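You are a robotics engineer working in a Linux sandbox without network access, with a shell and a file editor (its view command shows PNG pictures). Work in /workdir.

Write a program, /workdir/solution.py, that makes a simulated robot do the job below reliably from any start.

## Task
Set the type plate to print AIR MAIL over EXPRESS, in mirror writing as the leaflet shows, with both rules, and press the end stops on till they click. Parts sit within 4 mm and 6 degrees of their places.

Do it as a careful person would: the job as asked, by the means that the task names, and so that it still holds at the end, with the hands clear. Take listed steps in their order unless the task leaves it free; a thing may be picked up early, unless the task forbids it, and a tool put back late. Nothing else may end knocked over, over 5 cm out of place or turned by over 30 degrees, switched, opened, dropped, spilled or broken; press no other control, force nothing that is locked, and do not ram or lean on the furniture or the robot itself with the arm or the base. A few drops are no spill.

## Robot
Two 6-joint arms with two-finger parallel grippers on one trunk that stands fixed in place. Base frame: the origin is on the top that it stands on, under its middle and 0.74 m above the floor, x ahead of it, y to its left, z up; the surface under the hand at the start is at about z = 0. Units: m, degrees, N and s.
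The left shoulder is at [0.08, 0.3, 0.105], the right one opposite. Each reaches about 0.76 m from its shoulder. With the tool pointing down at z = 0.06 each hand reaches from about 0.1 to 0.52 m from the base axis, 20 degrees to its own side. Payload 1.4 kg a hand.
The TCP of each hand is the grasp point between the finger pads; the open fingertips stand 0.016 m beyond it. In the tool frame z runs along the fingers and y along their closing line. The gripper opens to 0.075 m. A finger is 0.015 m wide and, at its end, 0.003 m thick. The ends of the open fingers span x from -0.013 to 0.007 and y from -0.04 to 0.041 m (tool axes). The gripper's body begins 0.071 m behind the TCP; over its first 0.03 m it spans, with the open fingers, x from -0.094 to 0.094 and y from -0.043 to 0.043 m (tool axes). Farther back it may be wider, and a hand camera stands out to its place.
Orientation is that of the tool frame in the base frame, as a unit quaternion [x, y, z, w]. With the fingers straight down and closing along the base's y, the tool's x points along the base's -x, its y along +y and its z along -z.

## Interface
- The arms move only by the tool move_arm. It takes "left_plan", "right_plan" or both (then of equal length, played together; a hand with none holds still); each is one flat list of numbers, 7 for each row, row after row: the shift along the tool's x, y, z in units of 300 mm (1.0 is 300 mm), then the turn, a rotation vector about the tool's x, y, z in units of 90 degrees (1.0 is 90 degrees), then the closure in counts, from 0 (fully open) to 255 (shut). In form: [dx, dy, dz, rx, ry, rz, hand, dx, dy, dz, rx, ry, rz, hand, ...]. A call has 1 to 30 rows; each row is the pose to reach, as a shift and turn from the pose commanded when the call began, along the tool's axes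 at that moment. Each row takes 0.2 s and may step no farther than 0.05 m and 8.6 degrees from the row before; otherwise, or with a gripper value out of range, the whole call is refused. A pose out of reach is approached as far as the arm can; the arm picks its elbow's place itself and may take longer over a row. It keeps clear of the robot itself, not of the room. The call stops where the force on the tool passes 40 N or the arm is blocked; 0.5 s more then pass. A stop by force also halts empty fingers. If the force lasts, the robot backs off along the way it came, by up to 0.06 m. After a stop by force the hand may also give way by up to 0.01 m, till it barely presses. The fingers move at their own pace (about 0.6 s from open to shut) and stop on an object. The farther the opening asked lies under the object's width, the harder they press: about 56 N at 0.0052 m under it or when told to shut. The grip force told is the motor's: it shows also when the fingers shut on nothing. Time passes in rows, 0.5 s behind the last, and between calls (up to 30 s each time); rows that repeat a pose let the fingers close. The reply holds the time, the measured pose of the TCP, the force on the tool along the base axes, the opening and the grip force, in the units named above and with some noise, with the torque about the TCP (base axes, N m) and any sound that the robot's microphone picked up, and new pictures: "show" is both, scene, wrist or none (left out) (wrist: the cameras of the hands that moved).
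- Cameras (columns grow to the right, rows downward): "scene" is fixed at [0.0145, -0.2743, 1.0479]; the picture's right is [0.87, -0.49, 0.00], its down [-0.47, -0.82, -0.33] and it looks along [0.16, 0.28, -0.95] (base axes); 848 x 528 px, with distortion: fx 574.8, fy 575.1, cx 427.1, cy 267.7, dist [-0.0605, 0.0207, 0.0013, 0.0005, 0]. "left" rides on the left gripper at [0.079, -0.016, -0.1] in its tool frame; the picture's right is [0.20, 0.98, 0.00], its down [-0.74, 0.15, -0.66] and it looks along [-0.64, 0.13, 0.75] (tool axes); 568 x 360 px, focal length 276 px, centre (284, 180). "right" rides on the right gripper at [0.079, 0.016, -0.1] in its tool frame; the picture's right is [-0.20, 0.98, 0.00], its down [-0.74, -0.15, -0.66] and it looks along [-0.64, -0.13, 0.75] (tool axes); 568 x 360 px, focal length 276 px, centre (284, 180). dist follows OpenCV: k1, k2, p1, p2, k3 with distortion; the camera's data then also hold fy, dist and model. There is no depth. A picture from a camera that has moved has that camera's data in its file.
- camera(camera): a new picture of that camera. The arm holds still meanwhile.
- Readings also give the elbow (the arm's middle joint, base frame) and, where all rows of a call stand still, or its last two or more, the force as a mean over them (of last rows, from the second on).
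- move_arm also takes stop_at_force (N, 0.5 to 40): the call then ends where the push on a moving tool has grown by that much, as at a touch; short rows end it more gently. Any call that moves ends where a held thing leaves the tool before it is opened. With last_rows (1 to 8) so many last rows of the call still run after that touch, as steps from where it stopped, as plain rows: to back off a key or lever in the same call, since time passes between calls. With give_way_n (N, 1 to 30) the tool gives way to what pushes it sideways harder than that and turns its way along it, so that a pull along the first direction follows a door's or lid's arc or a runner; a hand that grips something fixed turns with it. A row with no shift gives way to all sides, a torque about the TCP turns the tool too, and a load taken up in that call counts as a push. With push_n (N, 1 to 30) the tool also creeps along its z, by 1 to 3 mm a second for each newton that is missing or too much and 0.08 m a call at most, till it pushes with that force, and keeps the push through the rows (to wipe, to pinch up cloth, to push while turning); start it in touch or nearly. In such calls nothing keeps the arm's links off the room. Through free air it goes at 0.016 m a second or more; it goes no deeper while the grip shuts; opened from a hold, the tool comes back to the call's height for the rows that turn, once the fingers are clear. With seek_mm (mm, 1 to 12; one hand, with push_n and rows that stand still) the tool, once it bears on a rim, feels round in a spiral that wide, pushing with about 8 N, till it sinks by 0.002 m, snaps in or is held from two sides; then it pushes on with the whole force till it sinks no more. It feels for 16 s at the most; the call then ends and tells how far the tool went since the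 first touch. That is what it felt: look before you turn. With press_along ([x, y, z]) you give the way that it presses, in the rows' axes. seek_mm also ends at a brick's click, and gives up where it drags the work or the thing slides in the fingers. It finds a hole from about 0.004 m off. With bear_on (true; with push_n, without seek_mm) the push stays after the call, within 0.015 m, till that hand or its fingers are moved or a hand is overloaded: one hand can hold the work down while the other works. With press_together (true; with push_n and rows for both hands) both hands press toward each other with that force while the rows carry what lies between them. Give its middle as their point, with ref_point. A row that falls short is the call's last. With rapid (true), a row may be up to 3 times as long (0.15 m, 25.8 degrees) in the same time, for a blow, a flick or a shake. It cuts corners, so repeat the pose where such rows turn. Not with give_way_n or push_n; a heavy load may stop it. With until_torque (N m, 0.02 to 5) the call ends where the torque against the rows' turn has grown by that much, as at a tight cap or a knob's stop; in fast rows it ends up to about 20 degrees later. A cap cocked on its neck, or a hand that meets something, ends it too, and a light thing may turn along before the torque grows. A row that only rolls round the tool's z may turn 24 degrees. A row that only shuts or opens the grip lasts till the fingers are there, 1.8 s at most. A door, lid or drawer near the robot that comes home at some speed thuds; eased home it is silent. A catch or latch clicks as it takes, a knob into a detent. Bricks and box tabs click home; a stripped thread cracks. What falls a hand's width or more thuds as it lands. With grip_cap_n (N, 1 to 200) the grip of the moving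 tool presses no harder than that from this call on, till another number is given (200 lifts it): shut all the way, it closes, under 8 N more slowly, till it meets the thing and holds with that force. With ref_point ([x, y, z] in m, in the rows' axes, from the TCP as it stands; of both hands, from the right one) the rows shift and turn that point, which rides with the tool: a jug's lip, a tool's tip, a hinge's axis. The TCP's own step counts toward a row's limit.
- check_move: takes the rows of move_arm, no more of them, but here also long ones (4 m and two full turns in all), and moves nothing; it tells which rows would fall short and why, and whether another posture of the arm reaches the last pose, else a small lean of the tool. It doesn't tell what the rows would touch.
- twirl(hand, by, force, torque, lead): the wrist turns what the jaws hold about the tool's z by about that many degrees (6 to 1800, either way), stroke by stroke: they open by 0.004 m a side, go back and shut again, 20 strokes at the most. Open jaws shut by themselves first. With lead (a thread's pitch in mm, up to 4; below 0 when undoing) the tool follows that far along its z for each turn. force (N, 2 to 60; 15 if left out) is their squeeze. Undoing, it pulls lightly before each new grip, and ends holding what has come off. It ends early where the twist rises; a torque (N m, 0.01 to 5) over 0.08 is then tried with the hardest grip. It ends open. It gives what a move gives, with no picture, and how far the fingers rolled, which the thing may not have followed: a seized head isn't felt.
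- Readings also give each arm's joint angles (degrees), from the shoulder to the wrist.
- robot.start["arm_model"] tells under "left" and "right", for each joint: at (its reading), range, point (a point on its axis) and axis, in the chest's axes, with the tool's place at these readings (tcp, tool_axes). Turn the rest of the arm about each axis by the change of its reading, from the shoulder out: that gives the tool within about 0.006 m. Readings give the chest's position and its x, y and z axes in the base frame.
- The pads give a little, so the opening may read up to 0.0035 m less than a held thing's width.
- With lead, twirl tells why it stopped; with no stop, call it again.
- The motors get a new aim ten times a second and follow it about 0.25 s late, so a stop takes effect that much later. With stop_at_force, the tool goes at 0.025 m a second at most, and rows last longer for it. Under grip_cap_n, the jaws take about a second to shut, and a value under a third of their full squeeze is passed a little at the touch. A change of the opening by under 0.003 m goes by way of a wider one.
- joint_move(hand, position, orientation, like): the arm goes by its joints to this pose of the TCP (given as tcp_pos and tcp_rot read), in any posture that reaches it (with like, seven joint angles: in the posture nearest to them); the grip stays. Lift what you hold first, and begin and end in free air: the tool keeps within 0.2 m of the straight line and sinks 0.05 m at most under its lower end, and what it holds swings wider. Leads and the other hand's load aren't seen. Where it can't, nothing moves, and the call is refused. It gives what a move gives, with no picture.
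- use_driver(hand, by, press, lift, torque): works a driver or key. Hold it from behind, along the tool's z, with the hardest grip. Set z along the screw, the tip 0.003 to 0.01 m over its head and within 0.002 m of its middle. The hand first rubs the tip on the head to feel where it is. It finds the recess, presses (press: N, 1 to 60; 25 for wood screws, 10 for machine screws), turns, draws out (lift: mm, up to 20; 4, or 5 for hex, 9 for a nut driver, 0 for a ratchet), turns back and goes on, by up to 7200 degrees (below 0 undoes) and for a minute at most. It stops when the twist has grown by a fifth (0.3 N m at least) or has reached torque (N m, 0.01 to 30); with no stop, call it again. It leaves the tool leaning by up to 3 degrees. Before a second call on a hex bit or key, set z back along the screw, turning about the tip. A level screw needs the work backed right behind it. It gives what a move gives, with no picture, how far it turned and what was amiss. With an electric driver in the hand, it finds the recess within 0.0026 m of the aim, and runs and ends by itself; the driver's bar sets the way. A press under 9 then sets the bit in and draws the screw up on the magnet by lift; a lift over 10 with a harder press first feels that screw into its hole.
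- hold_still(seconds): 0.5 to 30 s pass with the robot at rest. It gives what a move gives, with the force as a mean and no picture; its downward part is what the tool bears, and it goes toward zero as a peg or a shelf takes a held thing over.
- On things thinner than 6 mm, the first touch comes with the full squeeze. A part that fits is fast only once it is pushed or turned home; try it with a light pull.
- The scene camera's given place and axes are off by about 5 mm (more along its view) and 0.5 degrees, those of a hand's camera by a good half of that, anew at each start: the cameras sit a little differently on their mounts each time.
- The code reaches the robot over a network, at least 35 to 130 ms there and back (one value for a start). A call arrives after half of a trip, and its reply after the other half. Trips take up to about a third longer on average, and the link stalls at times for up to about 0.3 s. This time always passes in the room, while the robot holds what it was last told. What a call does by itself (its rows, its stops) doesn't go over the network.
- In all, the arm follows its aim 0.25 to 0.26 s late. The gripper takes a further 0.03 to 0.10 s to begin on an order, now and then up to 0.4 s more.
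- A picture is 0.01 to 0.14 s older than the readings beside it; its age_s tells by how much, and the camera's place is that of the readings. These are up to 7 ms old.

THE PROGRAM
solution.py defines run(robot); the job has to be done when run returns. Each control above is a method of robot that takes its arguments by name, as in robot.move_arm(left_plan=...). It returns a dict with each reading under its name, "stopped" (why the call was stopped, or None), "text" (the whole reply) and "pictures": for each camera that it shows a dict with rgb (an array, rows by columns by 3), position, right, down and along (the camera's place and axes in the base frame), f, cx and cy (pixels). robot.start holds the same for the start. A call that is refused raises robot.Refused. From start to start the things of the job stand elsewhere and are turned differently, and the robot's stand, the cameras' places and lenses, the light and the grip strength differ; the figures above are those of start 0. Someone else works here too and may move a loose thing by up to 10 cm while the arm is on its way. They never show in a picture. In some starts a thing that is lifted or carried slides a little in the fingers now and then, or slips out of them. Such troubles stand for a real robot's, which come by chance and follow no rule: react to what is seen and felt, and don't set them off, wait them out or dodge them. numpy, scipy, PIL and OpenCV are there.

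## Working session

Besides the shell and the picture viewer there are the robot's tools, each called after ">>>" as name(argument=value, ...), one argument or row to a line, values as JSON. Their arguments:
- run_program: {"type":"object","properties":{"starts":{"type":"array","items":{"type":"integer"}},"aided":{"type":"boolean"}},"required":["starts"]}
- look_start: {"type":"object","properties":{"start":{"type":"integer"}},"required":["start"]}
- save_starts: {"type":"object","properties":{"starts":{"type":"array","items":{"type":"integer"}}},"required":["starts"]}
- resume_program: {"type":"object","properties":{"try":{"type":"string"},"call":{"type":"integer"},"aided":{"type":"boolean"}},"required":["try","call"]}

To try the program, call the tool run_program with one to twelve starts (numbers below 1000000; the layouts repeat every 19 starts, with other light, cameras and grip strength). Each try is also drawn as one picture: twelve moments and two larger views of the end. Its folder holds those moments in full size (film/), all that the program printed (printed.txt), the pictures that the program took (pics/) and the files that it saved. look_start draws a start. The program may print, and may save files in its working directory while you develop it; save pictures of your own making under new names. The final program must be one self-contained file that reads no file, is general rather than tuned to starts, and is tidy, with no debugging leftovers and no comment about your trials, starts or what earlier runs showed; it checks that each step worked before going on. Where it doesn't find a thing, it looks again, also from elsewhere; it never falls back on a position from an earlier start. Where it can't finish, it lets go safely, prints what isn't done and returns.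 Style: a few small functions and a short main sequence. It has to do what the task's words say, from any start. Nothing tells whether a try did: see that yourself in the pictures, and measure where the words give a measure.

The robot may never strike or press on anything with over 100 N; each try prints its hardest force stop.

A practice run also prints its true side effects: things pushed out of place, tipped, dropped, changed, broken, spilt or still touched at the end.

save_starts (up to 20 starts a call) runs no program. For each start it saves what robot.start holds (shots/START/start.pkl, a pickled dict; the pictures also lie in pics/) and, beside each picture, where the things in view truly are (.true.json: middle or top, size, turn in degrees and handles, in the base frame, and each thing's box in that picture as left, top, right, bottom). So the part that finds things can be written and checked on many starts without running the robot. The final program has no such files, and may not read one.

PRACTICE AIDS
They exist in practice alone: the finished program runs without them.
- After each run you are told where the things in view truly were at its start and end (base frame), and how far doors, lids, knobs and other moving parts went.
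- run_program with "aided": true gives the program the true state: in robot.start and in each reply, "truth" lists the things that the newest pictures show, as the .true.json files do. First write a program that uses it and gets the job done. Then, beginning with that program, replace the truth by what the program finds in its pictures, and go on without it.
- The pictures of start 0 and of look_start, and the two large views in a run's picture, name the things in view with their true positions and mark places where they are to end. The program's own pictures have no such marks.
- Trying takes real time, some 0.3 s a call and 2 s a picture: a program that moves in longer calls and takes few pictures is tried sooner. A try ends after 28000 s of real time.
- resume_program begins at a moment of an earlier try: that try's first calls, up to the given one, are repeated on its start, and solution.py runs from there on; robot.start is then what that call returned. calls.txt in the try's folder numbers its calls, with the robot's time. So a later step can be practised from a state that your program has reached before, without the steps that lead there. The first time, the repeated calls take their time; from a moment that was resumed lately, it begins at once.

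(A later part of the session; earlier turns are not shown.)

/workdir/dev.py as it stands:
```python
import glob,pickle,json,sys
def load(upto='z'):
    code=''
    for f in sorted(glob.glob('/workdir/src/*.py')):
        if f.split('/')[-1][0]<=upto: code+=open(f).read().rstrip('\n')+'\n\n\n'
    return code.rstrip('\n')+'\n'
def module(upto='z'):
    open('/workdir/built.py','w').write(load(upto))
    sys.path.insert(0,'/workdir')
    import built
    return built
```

```bash
cd /workdir && ls && wc -l src/*.py && cat build.py tracer.py tr.sh show.py && ls runs | tail
```

```text
__pycache__
build.py
built.py
cal0.pkl
cal10.pkl
cal5.pkl
dev.py
exp.py
exp2.py
glyphs.pkl
mont.py
o0.txt
o10.txt
o5.txt
pics
runs
shots
show.py
solution.py
src
start0
t1.py
t10.py
t11.py
t12.py
t13.py
t14.py
t15.py
t16.py
t17.py
t18.py
t19.py
t2.py
t20.py
t21.py
t22.py
t23.py
t24.py
t25.py
t26.py
t3.py
t4.py
t5.py
t6.py
t7.py
t8.py
t9.py
tr.sh
tracer.py
u.py
v
   84 src/a_geom.py
   55 src/b_kin.py
  150 src/c_view.py
  195 src/d_shapes.py
  207 src/e_find.py
  162 src/g_arm.py
  114 src/h_bench.py
  180 src/i_plan.py
  268 src/j_hand.py
  112 src/k_job.py
 1527 total
import dev,sys,re
code=dev.load()
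if 'final' in sys.argv:
    code=open('/workdir/header.txt').read()+re.sub(r'(?m)^ *trace\(.*\n','',code)
else:
    code=open('/workdir/tracer.py').read()+code+'\n'.join(sys.argv[1:])+'\n'
open('/workdir/solution.py','w').write(code); compile(code,'s','exec'); print(len(code.split('\n')),'lines')
import os as _os; _os.environ['OMP_NUM_THREADS']='1'
import pickle as _pk, time as _tm, numpy as _np
_np.set_printoptions(precision=1,suppress=True,linewidth=200)
_U=_np.r_[[1000]*3,[57.296]*3]; _log=open('log.pkl','wb'); _txt=open('trace.txt','w'); _n=[0]
def _f(x):
    if isinstance(x,_np.ndarray) and x.shape==(6,): return str(x*_U)
    if isinstance(x,_np.ndarray) and x.shape==(4,4): return f'({x[0,3]:.3f},{x[1,3]:.3f},{_np.degrees(yaw_of(x)):.0f})'
    if isinstance(x,float): return f'{x:.2f}'
    c=type(x).__name__
    if c=='Setter': return x.name[0].upper()+f" t={x.reply['time_s']:.1f}"
    if c=='Part': return x.kind+_f(x.frame)
    if c=='Bench': return f"plate {_f(x.plate)} "+' '.join(_f(p) for p in sorted(x.parts,key=lambda p:p.kind))
    if c=='Move': return f"{x.part.kind} cost {x.cost:.2f} {x.arm.name} {_f(x.frame)} lean {_np.degrees(_np.arccos(-x.grip.tool[2,2]))*_np.sign(x.grip.tool[2,0]*-1+1e-9):.0f} w {x.grip.width*1000:.0f} spot {_f(x.spot)}"
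    return str(x)
def trace(tag,*a):
    print(_n[0],tag,*[_f(x) for x in a],file=_txt,flush=True)
    e=dict(tag=tag,n=_n[0]); _n[0]+=1
    if a and type(a[0]).__name__=='Setter':
        s=a[0]; e.update(h=s.name,pic={k:v for k,v in s.picture.items() if k!='rgb'} if s.picture else None,tool=s.tool,mount=s.mount,gains=s.gains,plate=s.bench.plate,opening=s.read('opening'),set=[(p.kind,p.frame) for p in s.bench.placed],joints=s.joints,cal=s.calibration.state)
        if s.held: e.update(H=s.hold,kind=s.held.kind,grasp=s.grasp)
        for x in a:
            if type(x).__name__=='Part': e.update(frame=x.frame,kind=x.kind)
    if a and type(a[0]).__name__=='Bench': e.update(tall=_np.int16(a[0].tall_room*1000),free=_np.int16(a[0].free_room*1000),plate=a[0].plate,parts=[(p.kind,p.frame) for p in a[0].parts])
    _pk.dump(e,_log); _log.flush()
#!/bin/bash
# tr.sh RUN regex [from] [to]
grep -E "^[0-9]+ ($2)" runs/$1*/trace.txt | awk -v a=${3:-0} -v b=${4:-99999} '$1>=a && $1<=b' | sed -E 's/ +/ /g; s/\[ /[/g; s/ \]/]/g' | cut -c1-${W:-170}
from u import *
import cv2
_B=dev.module('z')
from built import *
import built
built.trace=lambda *a:None
U=np.r_[[1/MM]*3,[1/DEG]*3]
def rdir(n): return glob.glob(f'/workdir/runs/{n}*')[0]
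def LOG(n):
    d=rdir(n); f=open(d+'/log.pkl','rb'); L=[]
    while True:
        try: L.append(pickle.load(f))
        except Exception: break
    if isinstance(L[0],list): return L[0]
    idx={}
    for j in sorted(glob.glob(d+'/pics/*.json')):
        if 'true' in j: continue
        m=json.load(open(j))
        if 'position' in m: idx[tuple(np.round(list(m['position'])+list(m['right'])+[m.get('age_s',0)],4))]=j[:-5]+'.png'
    for e in L:
        if e.get('pic'): p=e['pic']; e['file']=idx.get(tuple(np.round(list(p['position'])+list(p['right'])+[p.get('age_s',0)],4)))
    return L
def pic(e):
    if 'rgb' in e['pic']: return e['pic']
    return dict(e['pic'],rgb=cv2.imread(e['file'])[...,::-1])
def vw(e): T=e['tool']; return View(pic(e),T@e['mount'],e['gains']).without([apply(T,b) for b in hand_bodies(e['opening'])],3)
def draw(v,F,E,im,S,reach=2):
    e,n,t,f=find_edges(v,F,E,reach); p=v.project(apply(F,e[:,:3]))
    for a,b,nn,ff in zip(p,t,n,f): cv2.circle(im,tuple(np.round((a+.5)*S-.5).astype(int).tolist()),1,(0,255,0) if ff and abs((a-b)@nn)<.9 else (255,0,255),-1)
def ov(e,S=2,crop=None,plate=True,marks=True):
    T=e['tool']; v=vw(e)
    im=cv2.resize(bgr(pic(e)['rgb']*e['gains']*1.2),None,fx=S,fy=S,interpolation=cv2.INTER_CUBIC)
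    if marks:
        cs,_=cv2.findContours(np.uint8(cv2.resize(v.clear,None,fx=S,fy=S)<.5),0,1); cv2.drawContours(im,cs,-1,(255,200,0),1)
        F=e['frame'] if 'frame' in e else T@e['H'] if 'H' in e else None
        if F is not None: draw(v,F,SHAPES[e['kind']].edges(apply(inv(F),v.camera[:3,3])),im,S); v=v.without([apply(F,SHAPES[e['kind']].hull)])
        if plate: v=v.without([apply(e['plate']@F,SHAPES[k].hull) for k,F in e['set']]); draw(v,e['plate'],plate_edges(apply(inv(e['plate']),v.camera[:3,3])),im,S)
    if crop: x0,y0,x1,y1=crop; im=im[int(y0*S):int(y1*S),int(x0*S):int(x1*S)].copy()
    cv2.putText(im,f"{e.get('n','')} {e['tag']}",(5,15),0,.5,(0,255,255),1); return im
if __name__=='__main__':
    L=LOG(sys.argv[1])
    mont([ov(L[abs(int(i))],float(sys.argv[3]),eval(sys.argv[4]),marks=i[0]!='-') for i in sys.argv[5:]],'v/m.png',int(sys.argv[2]))
010_start0
011_start0
012_start6
013_start0
014_start0
015_start0
016_start0
017_start0
018_start0
018_start5
```

```bash
cd /workdir && cat src/a_geom.py src/b_kin.py src/c_view.py src/d_shapes.py
```

```text
import copy
import itertools
from dataclasses import dataclass, field
from functools import lru_cache

import cv2
import numpy as np
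from scipy import ndimage
from scipy.spatial.transform import Rotation

MM = 0.001
DEG = np.pi / 180
UP = np.array([0.0, 0.0, 1.0])


# ---------------------------------------------------------------- geometry

def turn(vector):
    """Rotation matrix of a rotation vector."""
    return cv2.Rodrigues(np.asarray(vector, float))[0]


def turn_vector(rotation):
    return Rotation.from_matrix(rotation).as_rotvec()


def pose(rotation=np.eye(3), place=(0, 0, 0)):
    out = np.eye(4)
    out[:3, :3], out[:3, 3] = rotation, place
    return out


def shift(x=0.0, y=0.0, z=0.0):
    return pose(place=(x, y, z))


def flat_pose(x, y, yaw, z=0.0):
    return pose(turn(UP * yaw), (x, y, z))


def raised(frames, height):
    return shift(z=height) @ frames


def levelled(frame, z=0.0):
    return flat_pose(*frame[:2, 3], yaw_of(frame), z)


def inv(frame):
    return pose(frame[:3, :3].T, -frame[:3, :3].T @ frame[:3, 3])


def apply(frame, points):
    """Points given in a frame, or a list of them given in each of a stack of frames."""
    if frame.ndim > 2:
        return points @ frame[..., :3, :3].swapaxes(-1, -2) + frame[..., None, :3, 3]
    return np.asarray(points) @ frame[:3, :3].T + frame[:3, 3]


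def twist(six):
    """Pose of a shift followed by a rotation vector."""
    return pose(turn(six[3:]), six[:3])


def untwist(frame):
    return np.concatenate([frame[:3, 3], turn_vector(frame[:3, :3])])


def yaw_of(frame):
    return np.arctan2(frame[1, 0] - frame[0, 1], frame[0, 0] + frame[1, 1])


def wrap(angle, period=2 * np.pi):
    return (angle + period / 2) % period - period / 2


def unit(vectors):
    return vectors / (np.linalg.norm(vectors, axis=-1, keepdims=True) + 1e-12)


def blend(a, b, share):
    """Pose that lies the given share of the way from a to b."""
    rotation = a[:3, :3] @ turn(share * turn_vector(a[:3, :3].T @ b[:3, :3]))
    return pose(rotation, a[:3, 3] + share * (b[:3, 3] - a[:3, 3]))
# ---------------------------------------------------------------- arm kinematics

SIDES = {"left": 1, "right": -1}
TOOL_AXES = np.array([[0.0, 0, 1], [0, 1, 0], [-1, 0, 0]])
UPPER_ARM, FOREARM, WRIST_LINK = 0.264, np.array([0.245, 0, 0.06]), 0.074
TOOL_OFFSET = np.array([0.1663, 0, -0.044])
JOINT_AXES = np.eye(3)[[2, 1, 1, 1, 2, 0]]
JOINT_LOW = np.radians([-145, -85, -72, -86, -85, -115])
JOINT_HIGH = np.radians([145, 115, 82, 86, 85, 115])


def arm_root(side):
    return np.array([0.06, 0.3 * side, 0.105])


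def link_frames(side, joints):
    """Frames of the six links, then that of the TCP."""
    offsets = [arm_root(side), (0.02, 0, 0), (0, 0, UPPER_ARM), FOREARM, (WRIST_LINK, 0, 0), (0, 0, 0)]
    frames = [np.eye(4)]
    for offset, axis, angle in zip(offsets, JOINT_AXES, joints):
        frames.append(frames[-1] @ pose(turn(axis * angle), offset))
    return frames[1:] + [frames[-1] @ pose(TOOL_AXES, TOOL_OFFSET)]


def forward(side, joints):
    return link_frames(side, joints)[-1]


def inverse(side, tools):
    """Elbow-up joint angles for one tool pose or a stack of them; the elbow is straight where it is too far."""
    axes = tools[..., :3, :3] @ TOOL_AXES.T
    wrist = tools[..., :3, 3] - axes @ TOOL_OFFSET - arm_root(side)
    swing = np.arctan2(wrist[..., 1], wrist[..., 0])
    cos, sin = np.cos(swing)[..., None], np.sin(swing)[..., None]
    ahead = cos * axes[..., 0, :] + sin * axes[..., 1, :]
    across = cos * axes[..., 1, :] - sin * axes[..., 0, :]
    pitch = np.arctan2(-axes[..., 2, 0], ahead[..., 0])
    out = np.hypot(wrist[..., 0], wrist[..., 1]) - 0.02 - WRIST_LINK * np.cos(pitch)
    up = wrist[..., 2] + WRIST_LINK * np.sin(pitch)
    forearm = np.linalg.norm(FOREARM)
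    bend = np.arccos(np.clip((out ** 2 + up ** 2 - UPPER_ARM ** 2 - forearm ** 2) / (2 * UPPER_ARM * forearm), -1, 1))
    shoulder = np.arctan2(out, up) - np.arctan2(forearm * np.sin(bend), UPPER_ARM + forearm * np.cos(bend))
    elbow = bend - np.arctan2(FOREARM[0], FOREARM[2])
    return np.stack([swing, shoulder, elbow, pitch - shoulder - elbow, np.arcsin(np.clip(across[..., 0], -1, 1)),
                     np.arctan2(-across[..., 2], across[..., 1])], -1)


def joint_room(joints):
    """Angle left to the nearest joint limit; negative beyond it."""
    return np.minimum(joints - JOINT_LOW, JOINT_HIGH - joints).min(-1)


def tool_pose(place, heading, lean=0.0, roll=0.0):
    """Fingers down with the camera looking toward heading, leant forward and then rolled sideways."""
    return pose(turn(UP * heading) @ turn((0, -lean, 0)) @ turn((roll, 0, 0)) @ np.diag([-1.0, 1, -1]), place)
# ---------------------------------------------------------------- pictures and edge fitting

BRIGHT = np.array([1, 1, 1]) / 3
WARM = np.array([1, -0.5, -0.5])
RED = np.array([1, -1.6, 0.6])
NOT_GREEN = np.array([1, -2.0, 1])
TABLE_COLOUR = np.array([90.0, 117, 97])


def camera_pose(picture):
    axes = np.array([picture["right"], picture["down"], picture["along"]]).T
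    return pose(Rotation.from_matrix(axes).as_matrix(), picture["position"])


def white_balance(picture):
    """Gains that give the green table its usual colour."""
    rgb = cv2.blur(picture["rgb"], (9, 9)).reshape(-1, 3).astype(float)
    other = rgb @ NOT_GREEN
    return TABLE_COLOUR / np.median(rgb[other <= np.percentile(other, 10)], 0)


def sample(image, pixels):
    """Image values at fractional pixels; zero outside the image."""
    grid = np.clip(pixels, -99, 9999).astype(np.float32).reshape(len(pixels), -1, 2)
    return cv2.remap(image, grid, None, cv2.INTER_LINEAR).reshape(pixels.shape[:-1] + image.shape[2:])


class View:
    """A picture, the pose of its camera and a mask of the pixels that show the scene."""

    def __init__(self, picture, camera, gains=1.0):
        self.rgb = cv2.GaussianBlur((picture["rgb"] * gains).astype(np.float32), (0, 0), 0.6)
        self.camera = camera
        self.focal = np.array([picture["f"], picture.get("fy", picture["f"])])
        self.centre = np.array([picture["cx"], picture["cy"]]) - 0.5
        self.lens = np.array(picture.get("dist", np.zeros(5)), float)
        self.clear = np.ones(self.rgb.shape[:2], np.float32)

    def project(self, points):
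        local = apply(inv(self.camera), points)
        depth = np.maximum(local[..., 2], 0.005)
        x, y = local[..., 0] / depth, local[..., 1] / depth
        if self.lens.any():
            k1, k2, p1, p2, k3 = self.lens
            square = np.minimum(x * x + y * y, 2.0)
            gain = 1 + square * (k1 + square * (k2 + square * k3))
            x, y = (x * gain + 2 * p1 * x * y + p2 * (square + 2 * x * x),
                    y * gain + 2 * p2 * x * y + p1 * (square + 2 * y * y))
        return np.stack([x, y], -1) * self.focal + self.centre

    def on_level(self, pixels, height):
        """Points where the rays of these pixels meet a level plane."""
        flat = (np.reshape(pixels, (-1, 2)) - self.centre) / self.focal
        if self.lens.any():
            flat = cv2.undistortPoints(flat[:, None], np.eye(3), self.lens)[:, 0]
        rays = np.column_stack([flat, np.ones(len(flat))]) @ self.camera[:3, :3].T
        return self.camera[:3, 3] + rays * ((height - self.camera[2, 3]) / np.minimum(rays[:, 2:], -1e-3))

    def pixel_size(self, point):
        return np.linalg.norm(point - self.camera[:3, 3]) / self.focal[0]

    def outline(self, points):
        """Mask of the convex hull of these points."""
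        hull = cv2.convexHull(np.round(np.clip(self.project(points), -3000, 3000) * 8).astype(np.int32))
        return cv2.fillConvexPoly(np.zeros(self.clear.shape, np.uint8), hull, 1, shift=3)

    def without(self, bodies, margin=2):
        """The same view with these convex bodies masked out."""
        hidden = np.zeros(self.clear.shape, np.uint8)
        for body in bodies:
            hidden |= self.outline(body)
        other = copy.copy(self)
        other.clear = self.clear * (1 - cv2.dilate(hidden, np.ones((2 * margin + 1,) * 2, np.uint8)))
        return other


def edge(start, end, outward, contrast, step=4 * MM):
    """Rows of [middle, half span, outward, contrast]; the colour contrast falls toward outward."""
    start, end = np.asarray(start, float), np.asarray(end, float)
    count = max(1, round(np.linalg.norm(end - start) / step))
    middles = start + (np.arange(count)[:, None] + 0.5) / count * (end - start)
    rest = np.concatenate([(end - start) / count * 0.4, outward, contrast])
    return np.hstack([middles, np.tile(rest, (count, 1))])


def find_edges(view, frame, edges, reach):
    """For each visible edge piece: its row, the image normal, the pixel found and whether one was found."""
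    points = apply(frame, edges[:, :3])
    middle = view.project(points)
    span = view.project(points + edges[:, 3:6] @ frame[:3, :3].T) - middle
    outward = view.project(points + edges[:, 6:9] @ frame[:3, :3].T * MM) - middle
    normal = unit(span[:, ::-1] * [1, -1])
    normal *= np.sign((normal * outward).sum(1))[:, None]
    offsets = np.arange(-reach - 1, reach + 1.01, 0.5)
    grid = (middle[:, None, None] + offsets[:, None, None] * normal[:, None, None]
            + np.linspace(-1, 1, 5)[:, None] * span[:, None, None])
    clear = sample(view.clear, grid).min(2) > 0.99
    colours = sample(view.rgb, grid).mean(2)
    profile = (colours * edges[:, None, 9:12]).sum(2) / (colours.mean((1, 2))[:, None] + 15)
    fall = (profile[:, :-2] - profile[:, 2:]) * (clear[:, :-2] & clear[:, 2:])
    offsets = offsets[1:-1]
    best = np.argmax((fall * np.exp(-0.5 * (offsets / reach) ** 2))[:, 1:-1], 1) + 1
    before, peak, after = (fall[np.arange(len(edges)), best + k] for k in (-1, 0, 1))
    offset = offsets[best] + 0.25 * np.clip((after - before) / (2 * peak - before - after + 1e-9), -2, 2)
    found = (peak > 0.045) & (peak >= 0.9 * np.maximum(before, after)) & (before != 0) & (after != 0)
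    seen = clear[:, np.abs(np.arange(clear.shape[1]) - clear.shape[1] // 2) <= 3].all(1)
    return edges[seen], normal[seen], (middle + offset[:, None] * normal)[seen], found[seen]


@dataclass
class Fit:
    """A fitted pose, the edge pieces that agree with it, their share, and their share along x or y if that is less."""
    frame: np.ndarray
    information: np.ndarray
    hits: int
    share: float
    least_share: float

    def spread(self):
        """Standard deviations of the pose that the picture alone supports."""
        return np.sqrt(np.diag(np.linalg.inv(self.information + np.eye(6))))


def fit_edges(view, model, guess, leeway, reaches=(6, 4, 2.5, 2), start=None):
    """Move a model from its guessed pose till its edges lie on those in the picture.

    The leeway holds it back: six standard deviations in the model's frame, or their covariance.
    """
    frame = guess if start is None else start
    prior = np.linalg.inv(leeway if np.ndim(leeway) == 2 else np.diag(np.square(leeway)))
    for reach in reaches:
        edges, normal, target, found = find_edges(view, frame, model(apply(inv(frame), view.camera[:3, 3])), reach)
        if found.sum() < 6:
            return Fit(frame, np.zeros((6, 6)), 0, 0.0, 0.0)
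        points, normal, target = edges[found, :3], normal[found], target[found]
        for _ in range(3):
            world = apply(frame, points)
            pixels = view.project(world)
            miss = ((pixels - target) * normal).sum(1)
            moved = view.project(world + 1e-5 * frame[:3, :3].T[:, None])
            slope = ((moved - pixels) * normal).sum(2).T / 1e-5
            jacobian = np.hstack([slope, np.cross(points, slope)])
            weight = 1 / (1 + (miss / (0.25 * reach)) ** 2) / max(0.6, 0.25 * reach) ** 2
            information = jacobian.T @ (jacobian * weight[:, None])
            pull = jacobian.T @ (weight * miss) + prior @ untwist(inv(guess) @ frame)
            frame = frame @ twist(-np.linalg.solve(information + prior, pull))
    found[found] = np.abs(miss) < 0.9
    crosswise = np.abs(edges[:, 4]) > np.abs(edges[:, 3])
    shares = [found[group].mean() for group in (crosswise, ~crosswise) if group.sum() > 7]
    return Fit(frame, information, int(found.sum()), found.mean(), min(shares + [found.mean()]))
# ---------------------------------------------------------------- shapes of the parts, the plate and the hand

BODY, RELIEF, STROKE, BEVEL = 20 * MM, 23 * MM, 1.75 * MM, 0.3 * MM
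BOWL = [(6.5, -10), (6.5, 10), (-3.3, 10), (-6.5, 7), (-6.5, 2), (-3.3, -0.8), (6.5, -0.8)]
GLYPHS = {
    "A": [[(-6.5, -10), (0, 10), (6.5, -10)], [(-4, -3.8), (4, -3.8)]],
    "E": [[(-6.5, 10), (6.5, 10), (6.5, -10), (-6.5, -10)], [(6.5, 0), (-3.5, 0)]],
    "I": [[(0, 10), (0, -10)], [(-3.3, 10), (3.3, 10)], [(-3.3, -10), (3.3, -10)]],
    "L": [[(6.5, 10), (6.5, -10), (-6.5, -10)]],
    "M": [[(-6.5, -10), (-6.5, 10), (0, -3), (6.5, 10), (6.5, -10)]],
    "N": [[(6.5, -10), (6.5, 10), (-6.5, -10), (-6.5, 10)]],
    "P": [BOWL],
    "R": [BOWL, [(0, -0.8), (-6.5, -10)]],
    "S": [[(-6.5, 7), (-3.3, 10), (3.3, 10), (6.5, 7), (6.5, 3), (-6.5, -3), (-6.5, -7), (-3.3, -10), (3.3, -10),
           (6.5, -7)]],
    "T": [[(-6.5, 10), (6.5, 10)], [(0, 10), (0, -10)]],
    "X": [[(-6.5, -10), (6.5, 10)], [(6.5, -10), (-6.5, 10)]],
}
QUADRANTS = np.array([[1.0, -1, 0], [1, 1, 0], [-1, 1, 0], [-1, -1, 0]])
FACES = np.array([[1.0, 0, 0], [0, 1, 0], [-1, 0, 0], [0, -1, 0]])


def box(half_x, half_y, low, high):
    return np.vstack([QUADRANTS * [half_x, half_y, 0] + UP * z for z in (low, high)])


class Type:
    """A wooden block or rule with raised red strokes; its frame lies in the middle of its foot."""

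    def __init__(self, half, lines, turns):
        self.half, self.turns = np.array(half) * MM, turns
        self.strokes = [np.array(pair) * MM for line in lines for pair in zip(line, line[1:])]
        self.corners = box(*self.half, 0, BODY)
        self.hull = box(*self.half, 0, RELIEF if lines else BODY)
        self.ink_edges = self.stroke_edges()

    def ink_distance(self, points):
        distance = np.full(points.shape[:-1], 1.0)
        for a, b in self.strokes:
            along, local = unit(b - a), points[..., :2] - (a + b) / 2
            beyond = np.abs(local @ along) - np.linalg.norm(b - a) / 2 + 0.3 * MM
            distance = np.minimum(distance, np.maximum(beyond, np.abs(local @ [-along[1], along[0]])) - STROKE)
        return distance

    def stroke_edges(self):
        rows = [np.zeros((0, 12))]
        for a, b in self.strokes:
            a, b = np.append(a, RELIEF), np.append(b, RELIEF)
            for outward in np.cross(UP, unit(b - a)) * [[1], [-1]]:
                side = outward * (STROKE - BEVEL)
                rows.append(edge(a + side, b + side, outward, RED, self.half[0] / 10 + 3 * MM))
        rows = np.vstack(rows)
        return rows[self.ink_distance(rows[:, :3] + 1.6 * MM * rows[:, 6:9]) > 1.2 * MM]

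    def behind_ink(self, points, eye):
        """Whether the raised strokes stand between these points on the shoulder and the eye."""
        sight = eye - points
        steps = sight * (RELIEF - BODY) / np.maximum(sight[:, 2:], 0.01)
        return self.ink_distance(points + np.linspace(0, 1, 5)[:, None, None] * steps).min(0) < 0.7 * MM

    def edges(self, eye):
        """Edges that can be seen from this point."""
        foot, sides, shoulder = self.corners[:4] - QUADRANTS * [0.35 * MM, 0.1 * MM, 0], [], []
        facing = ((eye - foot) * FACES).sum(1) > 0
        for i, j in zip(range(4), (1, 2, 3, 0)):
            inset, step = unit(foot[j] - foot[i]) * 1.5 * MM, max(np.linalg.norm(foot[j] - foot[i]) / 24, 3.5 * MM)
            a, b, top = foot[i] + inset, foot[j] - inset, UP * BODY - FACES[i] * BEVEL
            if facing[i]:
                sides.append(edge(a, b, FACES[i] - UP, WARM, step))
                sides.append(edge(a + UP * (BODY - 3 * BEVEL), b + UP * (BODY - 3 * BEVEL), FACES[i] - UP, BRIGHT, 2 * step))
            else:
                shoulder.append(edge(a + top, b + top, FACES[i], WARM, step))
            if facing[i] != facing[j]:
                corner = foot[j] - (FACES[i] + FACES[j]) * BEVEL / 2
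                sides.append(edge(corner + UP * 1.5 * MM, corner + UP * 18 * MM, FACES[i] + FACES[j], WARM, 2.5 * MM))
        shoulder, ink = np.vstack(shoulder), self.ink_edges.copy()
        toward = ((eye - ink[:, :3]) * ink[:, 6:9]).sum(1) > 0
        ink[toward, 2] = BODY
        beyond = ink[:, :3] + (eye - ink[:, :3]) * (BODY - ink[:, 2:3]) / np.maximum(eye[2] - ink[:, 2:3], 0.01)
        covered = self.behind_ink(beyond + 1.6 * MM * ink[:, 6:9], eye)
        return np.vstack(sides + [shoulder[~self.behind_ink(shoulder[:, :3], eye)], ink[~covered]])


class EndStop:
    """A black cylinder with a hole underneath."""

    def __init__(self, radius, height):
        self.half, self.height, self.turns = np.array([radius, radius]), height, 12
        angles = np.arange(24) * np.pi / 12
        self.ring = np.column_stack([np.cos(angles), np.sin(angles), 0 * angles])
        self.hull = self.corners = np.vstack([self.ring * radius, self.ring * radius + UP * height])

    def edges(self, eye):
        radius, rows = self.half[0], []
        for outward in self.ring:
            rim, span = outward * radius, np.cross(UP, outward) * radius / 8
            facing = unit((eye - rim)[:2]) @ outward[:2]
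            if facing > 0.15:
                rows.append(edge(rim - span, rim + span, outward - UP, -BRIGHT))
            elif facing < -0.15:
                rows.append(edge(rim - span + UP * self.height, rim + span + UP * self.height, outward, -BRIGHT))
        grazing = np.arccos(radius / max(np.linalg.norm(eye[:2]), 1.01 * radius))
        for sign in (1, -1):
            outward = turn(UP * sign * grazing) @ unit(eye * [1, 1, 0])
            rim = outward * radius
            rows.append(edge(rim + UP * 2 * MM, rim + UP * (self.height - 2 * MM), outward, -BRIGHT))
        return np.vstack(rows)


SHAPES = {letter: Type((10, 14), lines, 2 if letter in "INSX" else 1) for letter, lines in GLYPHS.items()}
SHAPES["blank"] = Type((10, 14), [], 2)
SHAPES["rule"] = Type((80, 5), [[(-76.5, 0), (76.5, 0)]], 2)
SHAPES["stop"] = EndStop(10 * MM, 20 * MM)

# The plate's frame lies on the table under its middle: x along the lines, y toward the upper line.
PLATE_HALF, PLATE_TOP, PLATE_FLOOR = np.array([104, 82.1]) * MM, 15 * MM, 9 * MM
CHANNELS = np.array([[-94.3, 92.5, 26, 14.15], [-84.1, 82.4, -26, 14.15],
                     [-80.15, 80.15, 68, 5.1], [-80.15, 80.15, -68, 5.1]]) * MM
PINS = np.array([[-82.2, 26], [-72.0, -26]]) * MM
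PITCH = 20.3 * MM
PLATE_HULL = box(*PLATE_HALF, 0, PLATE_TOP)


def plate_outline(eye):
    """The plate's outline against the table as seen from this point."""
    rows = []
    for i, outward in enumerate(FACES):
        a, b = PLATE_HULL[i], PLATE_HULL[(i + 1) % 4]
        lift = UP * (0 if (eye - a) @ outward > 0 else PLATE_TOP)
        rows.append(edge(a + lift, b + lift, outward, NOT_GREEN, (6 + 3 * (i % 2)) * MM)[1:-1])
    return np.vstack(rows)


def plate_edges(eye):
    """The plate's outline, and the upper and lower edges of the dark channel walls that face this point."""
    rows = [plate_outline(eye)]
    for left, right, middle, half in CHANNELS:
        corners = QUADRANTS * [(right - left) / 2, half, 0] + [(left + right) / 2, middle, 0]
        for i, outward in enumerate(FACES):
            a, b = corners[i], corners[(i + 1) % 4]
            inset = unit(b - a) * 2 * MM
            for z, way in ((PLATE_TOP - 0.75 * MM, UP), (PLATE_FLOOR - 0.45 * MM, -UP)):
                offset = UP * z + outward * way[2] * 0.25 * MM
                wall = edge(a + inset + offset, b - inset + offset, way, -BRIGHT, (4 + 6 * (i % 2)) * MM)
                sight = eye - wall[:, :3]
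                slope = -(sight @ outward) / sight[:, 2]
                breadth = -(sight @ outward) / (sight ** 2).sum(1)
                open_floor = (way[2] > 0) | (i % 2 == 0) | (slope * 6 * MM < 2 * half - 3 * MM)
                rows.append(wall[(breadth > 1.3) & open_floor])
    return np.vstack(rows)


# Finger outline in the tool frame: x, distance outward from the pad, z.
FINGER_TIP, FINGER_KNEE, FINGER_ROOT, BACK_TIP, BACK_ROOT = np.array(
    [[6.71, 2.59, 14.92], [6.96, 7.37, -12.27], [7.53, 23.76, -52.78], [-5.66, -0.33, 14.01], [-45.5, 1.48, -30.99]]) * MM
FINGER_HULLS = [np.array(points) * MM for points in (
    [[7, 2.6, 16], [7, -0.4, 16], [-5.5, -0.4, 16], [-5.5, 2.6, 16], [7, 7.4, -12], [7, 1, -12], [-29, 1, -12]],
    [[7, 7.4, -12], [7, 1, -12], [-29, 1, -12], [8, 25, -53], [8, 25, -75], [8, 2, -75], [-70, 2, -60], [-70, 25, -60]])]
PALM = box(0.045, 0.05, -0.1, -0.066) - [0.04, 0, 0]
CAMERA_HULL = box(0.055, 0.03, -0.135, -0.085) + [0.055, 0, 0]
FULL_OPENING, TIP_DEPTH = 75 * MM, 16 * MM


def on_finger(points, sign, opening):
    return points * [1, sign, 1] + [0, sign * opening / 2, 0]


def hand_bodies(opening):
    return [on_finger(hull, sign, opening) for hull in FINGER_HULLS for sign in (1, -1)] + [PALM]


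def open_finger_edges(_eye):
    rows = []
    for sign in (1, -1):
        tip, knee, root, back_tip, back_root = on_finger(
            np.array([FINGER_TIP, FINGER_KNEE, FINGER_ROOT, BACK_TIP, BACK_ROOT]), sign, FULL_OPENING)
        rows += [edge(tip, knee, (0, sign, 0), -BRIGHT)[1:], edge(knee, root, (0, sign, 0), -BRIGHT)[1:-2],
                 edge(back_tip, back_root, (-0.3, -sign, 0.2), -BRIGHT)[1:-4]]
    return np.vstack(rows)


def camera_mount(side):
    """Nominal pose of a hand's camera in the tool frame."""
    axes = [[0.2030 * side, -0.7387, -0.6427], [0.9792, 0.1536 * side, 0.1328 * side], [0, -0.6563, 0.7545]]
    return pose(Rotation.from_matrix(axes).as_matrix(), (0.0786, -0.0164 * side, -0.1001))


def arm_bodies(side, joints):
    """Rough convex hulls round the links of an arm."""
    frames = link_frames(side, joints)
    spine = [arm_root(side) - 0.08 * UP, frames[1][:3, 3], frames[2][:3, 3], apply(frames[2], (0.05, 0, 0.055)),
             frames[3][:3, 3], frames[4][:3, 3], apply(frames[5], (0.07, 0, 0))]
    knob = np.vstack([box(0.028, 0.028, -0.028, 0.028), 0.048 * np.eye(3), -0.048 * np.eye(3)])
    hand = hand_bodies(FULL_OPENING) + [CAMERA_HULL]
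    return [np.vstack([knob + a, knob + b]) for a, b in zip(spine, spine[1:])] + [apply(frames[6], h) for h in hand]
```

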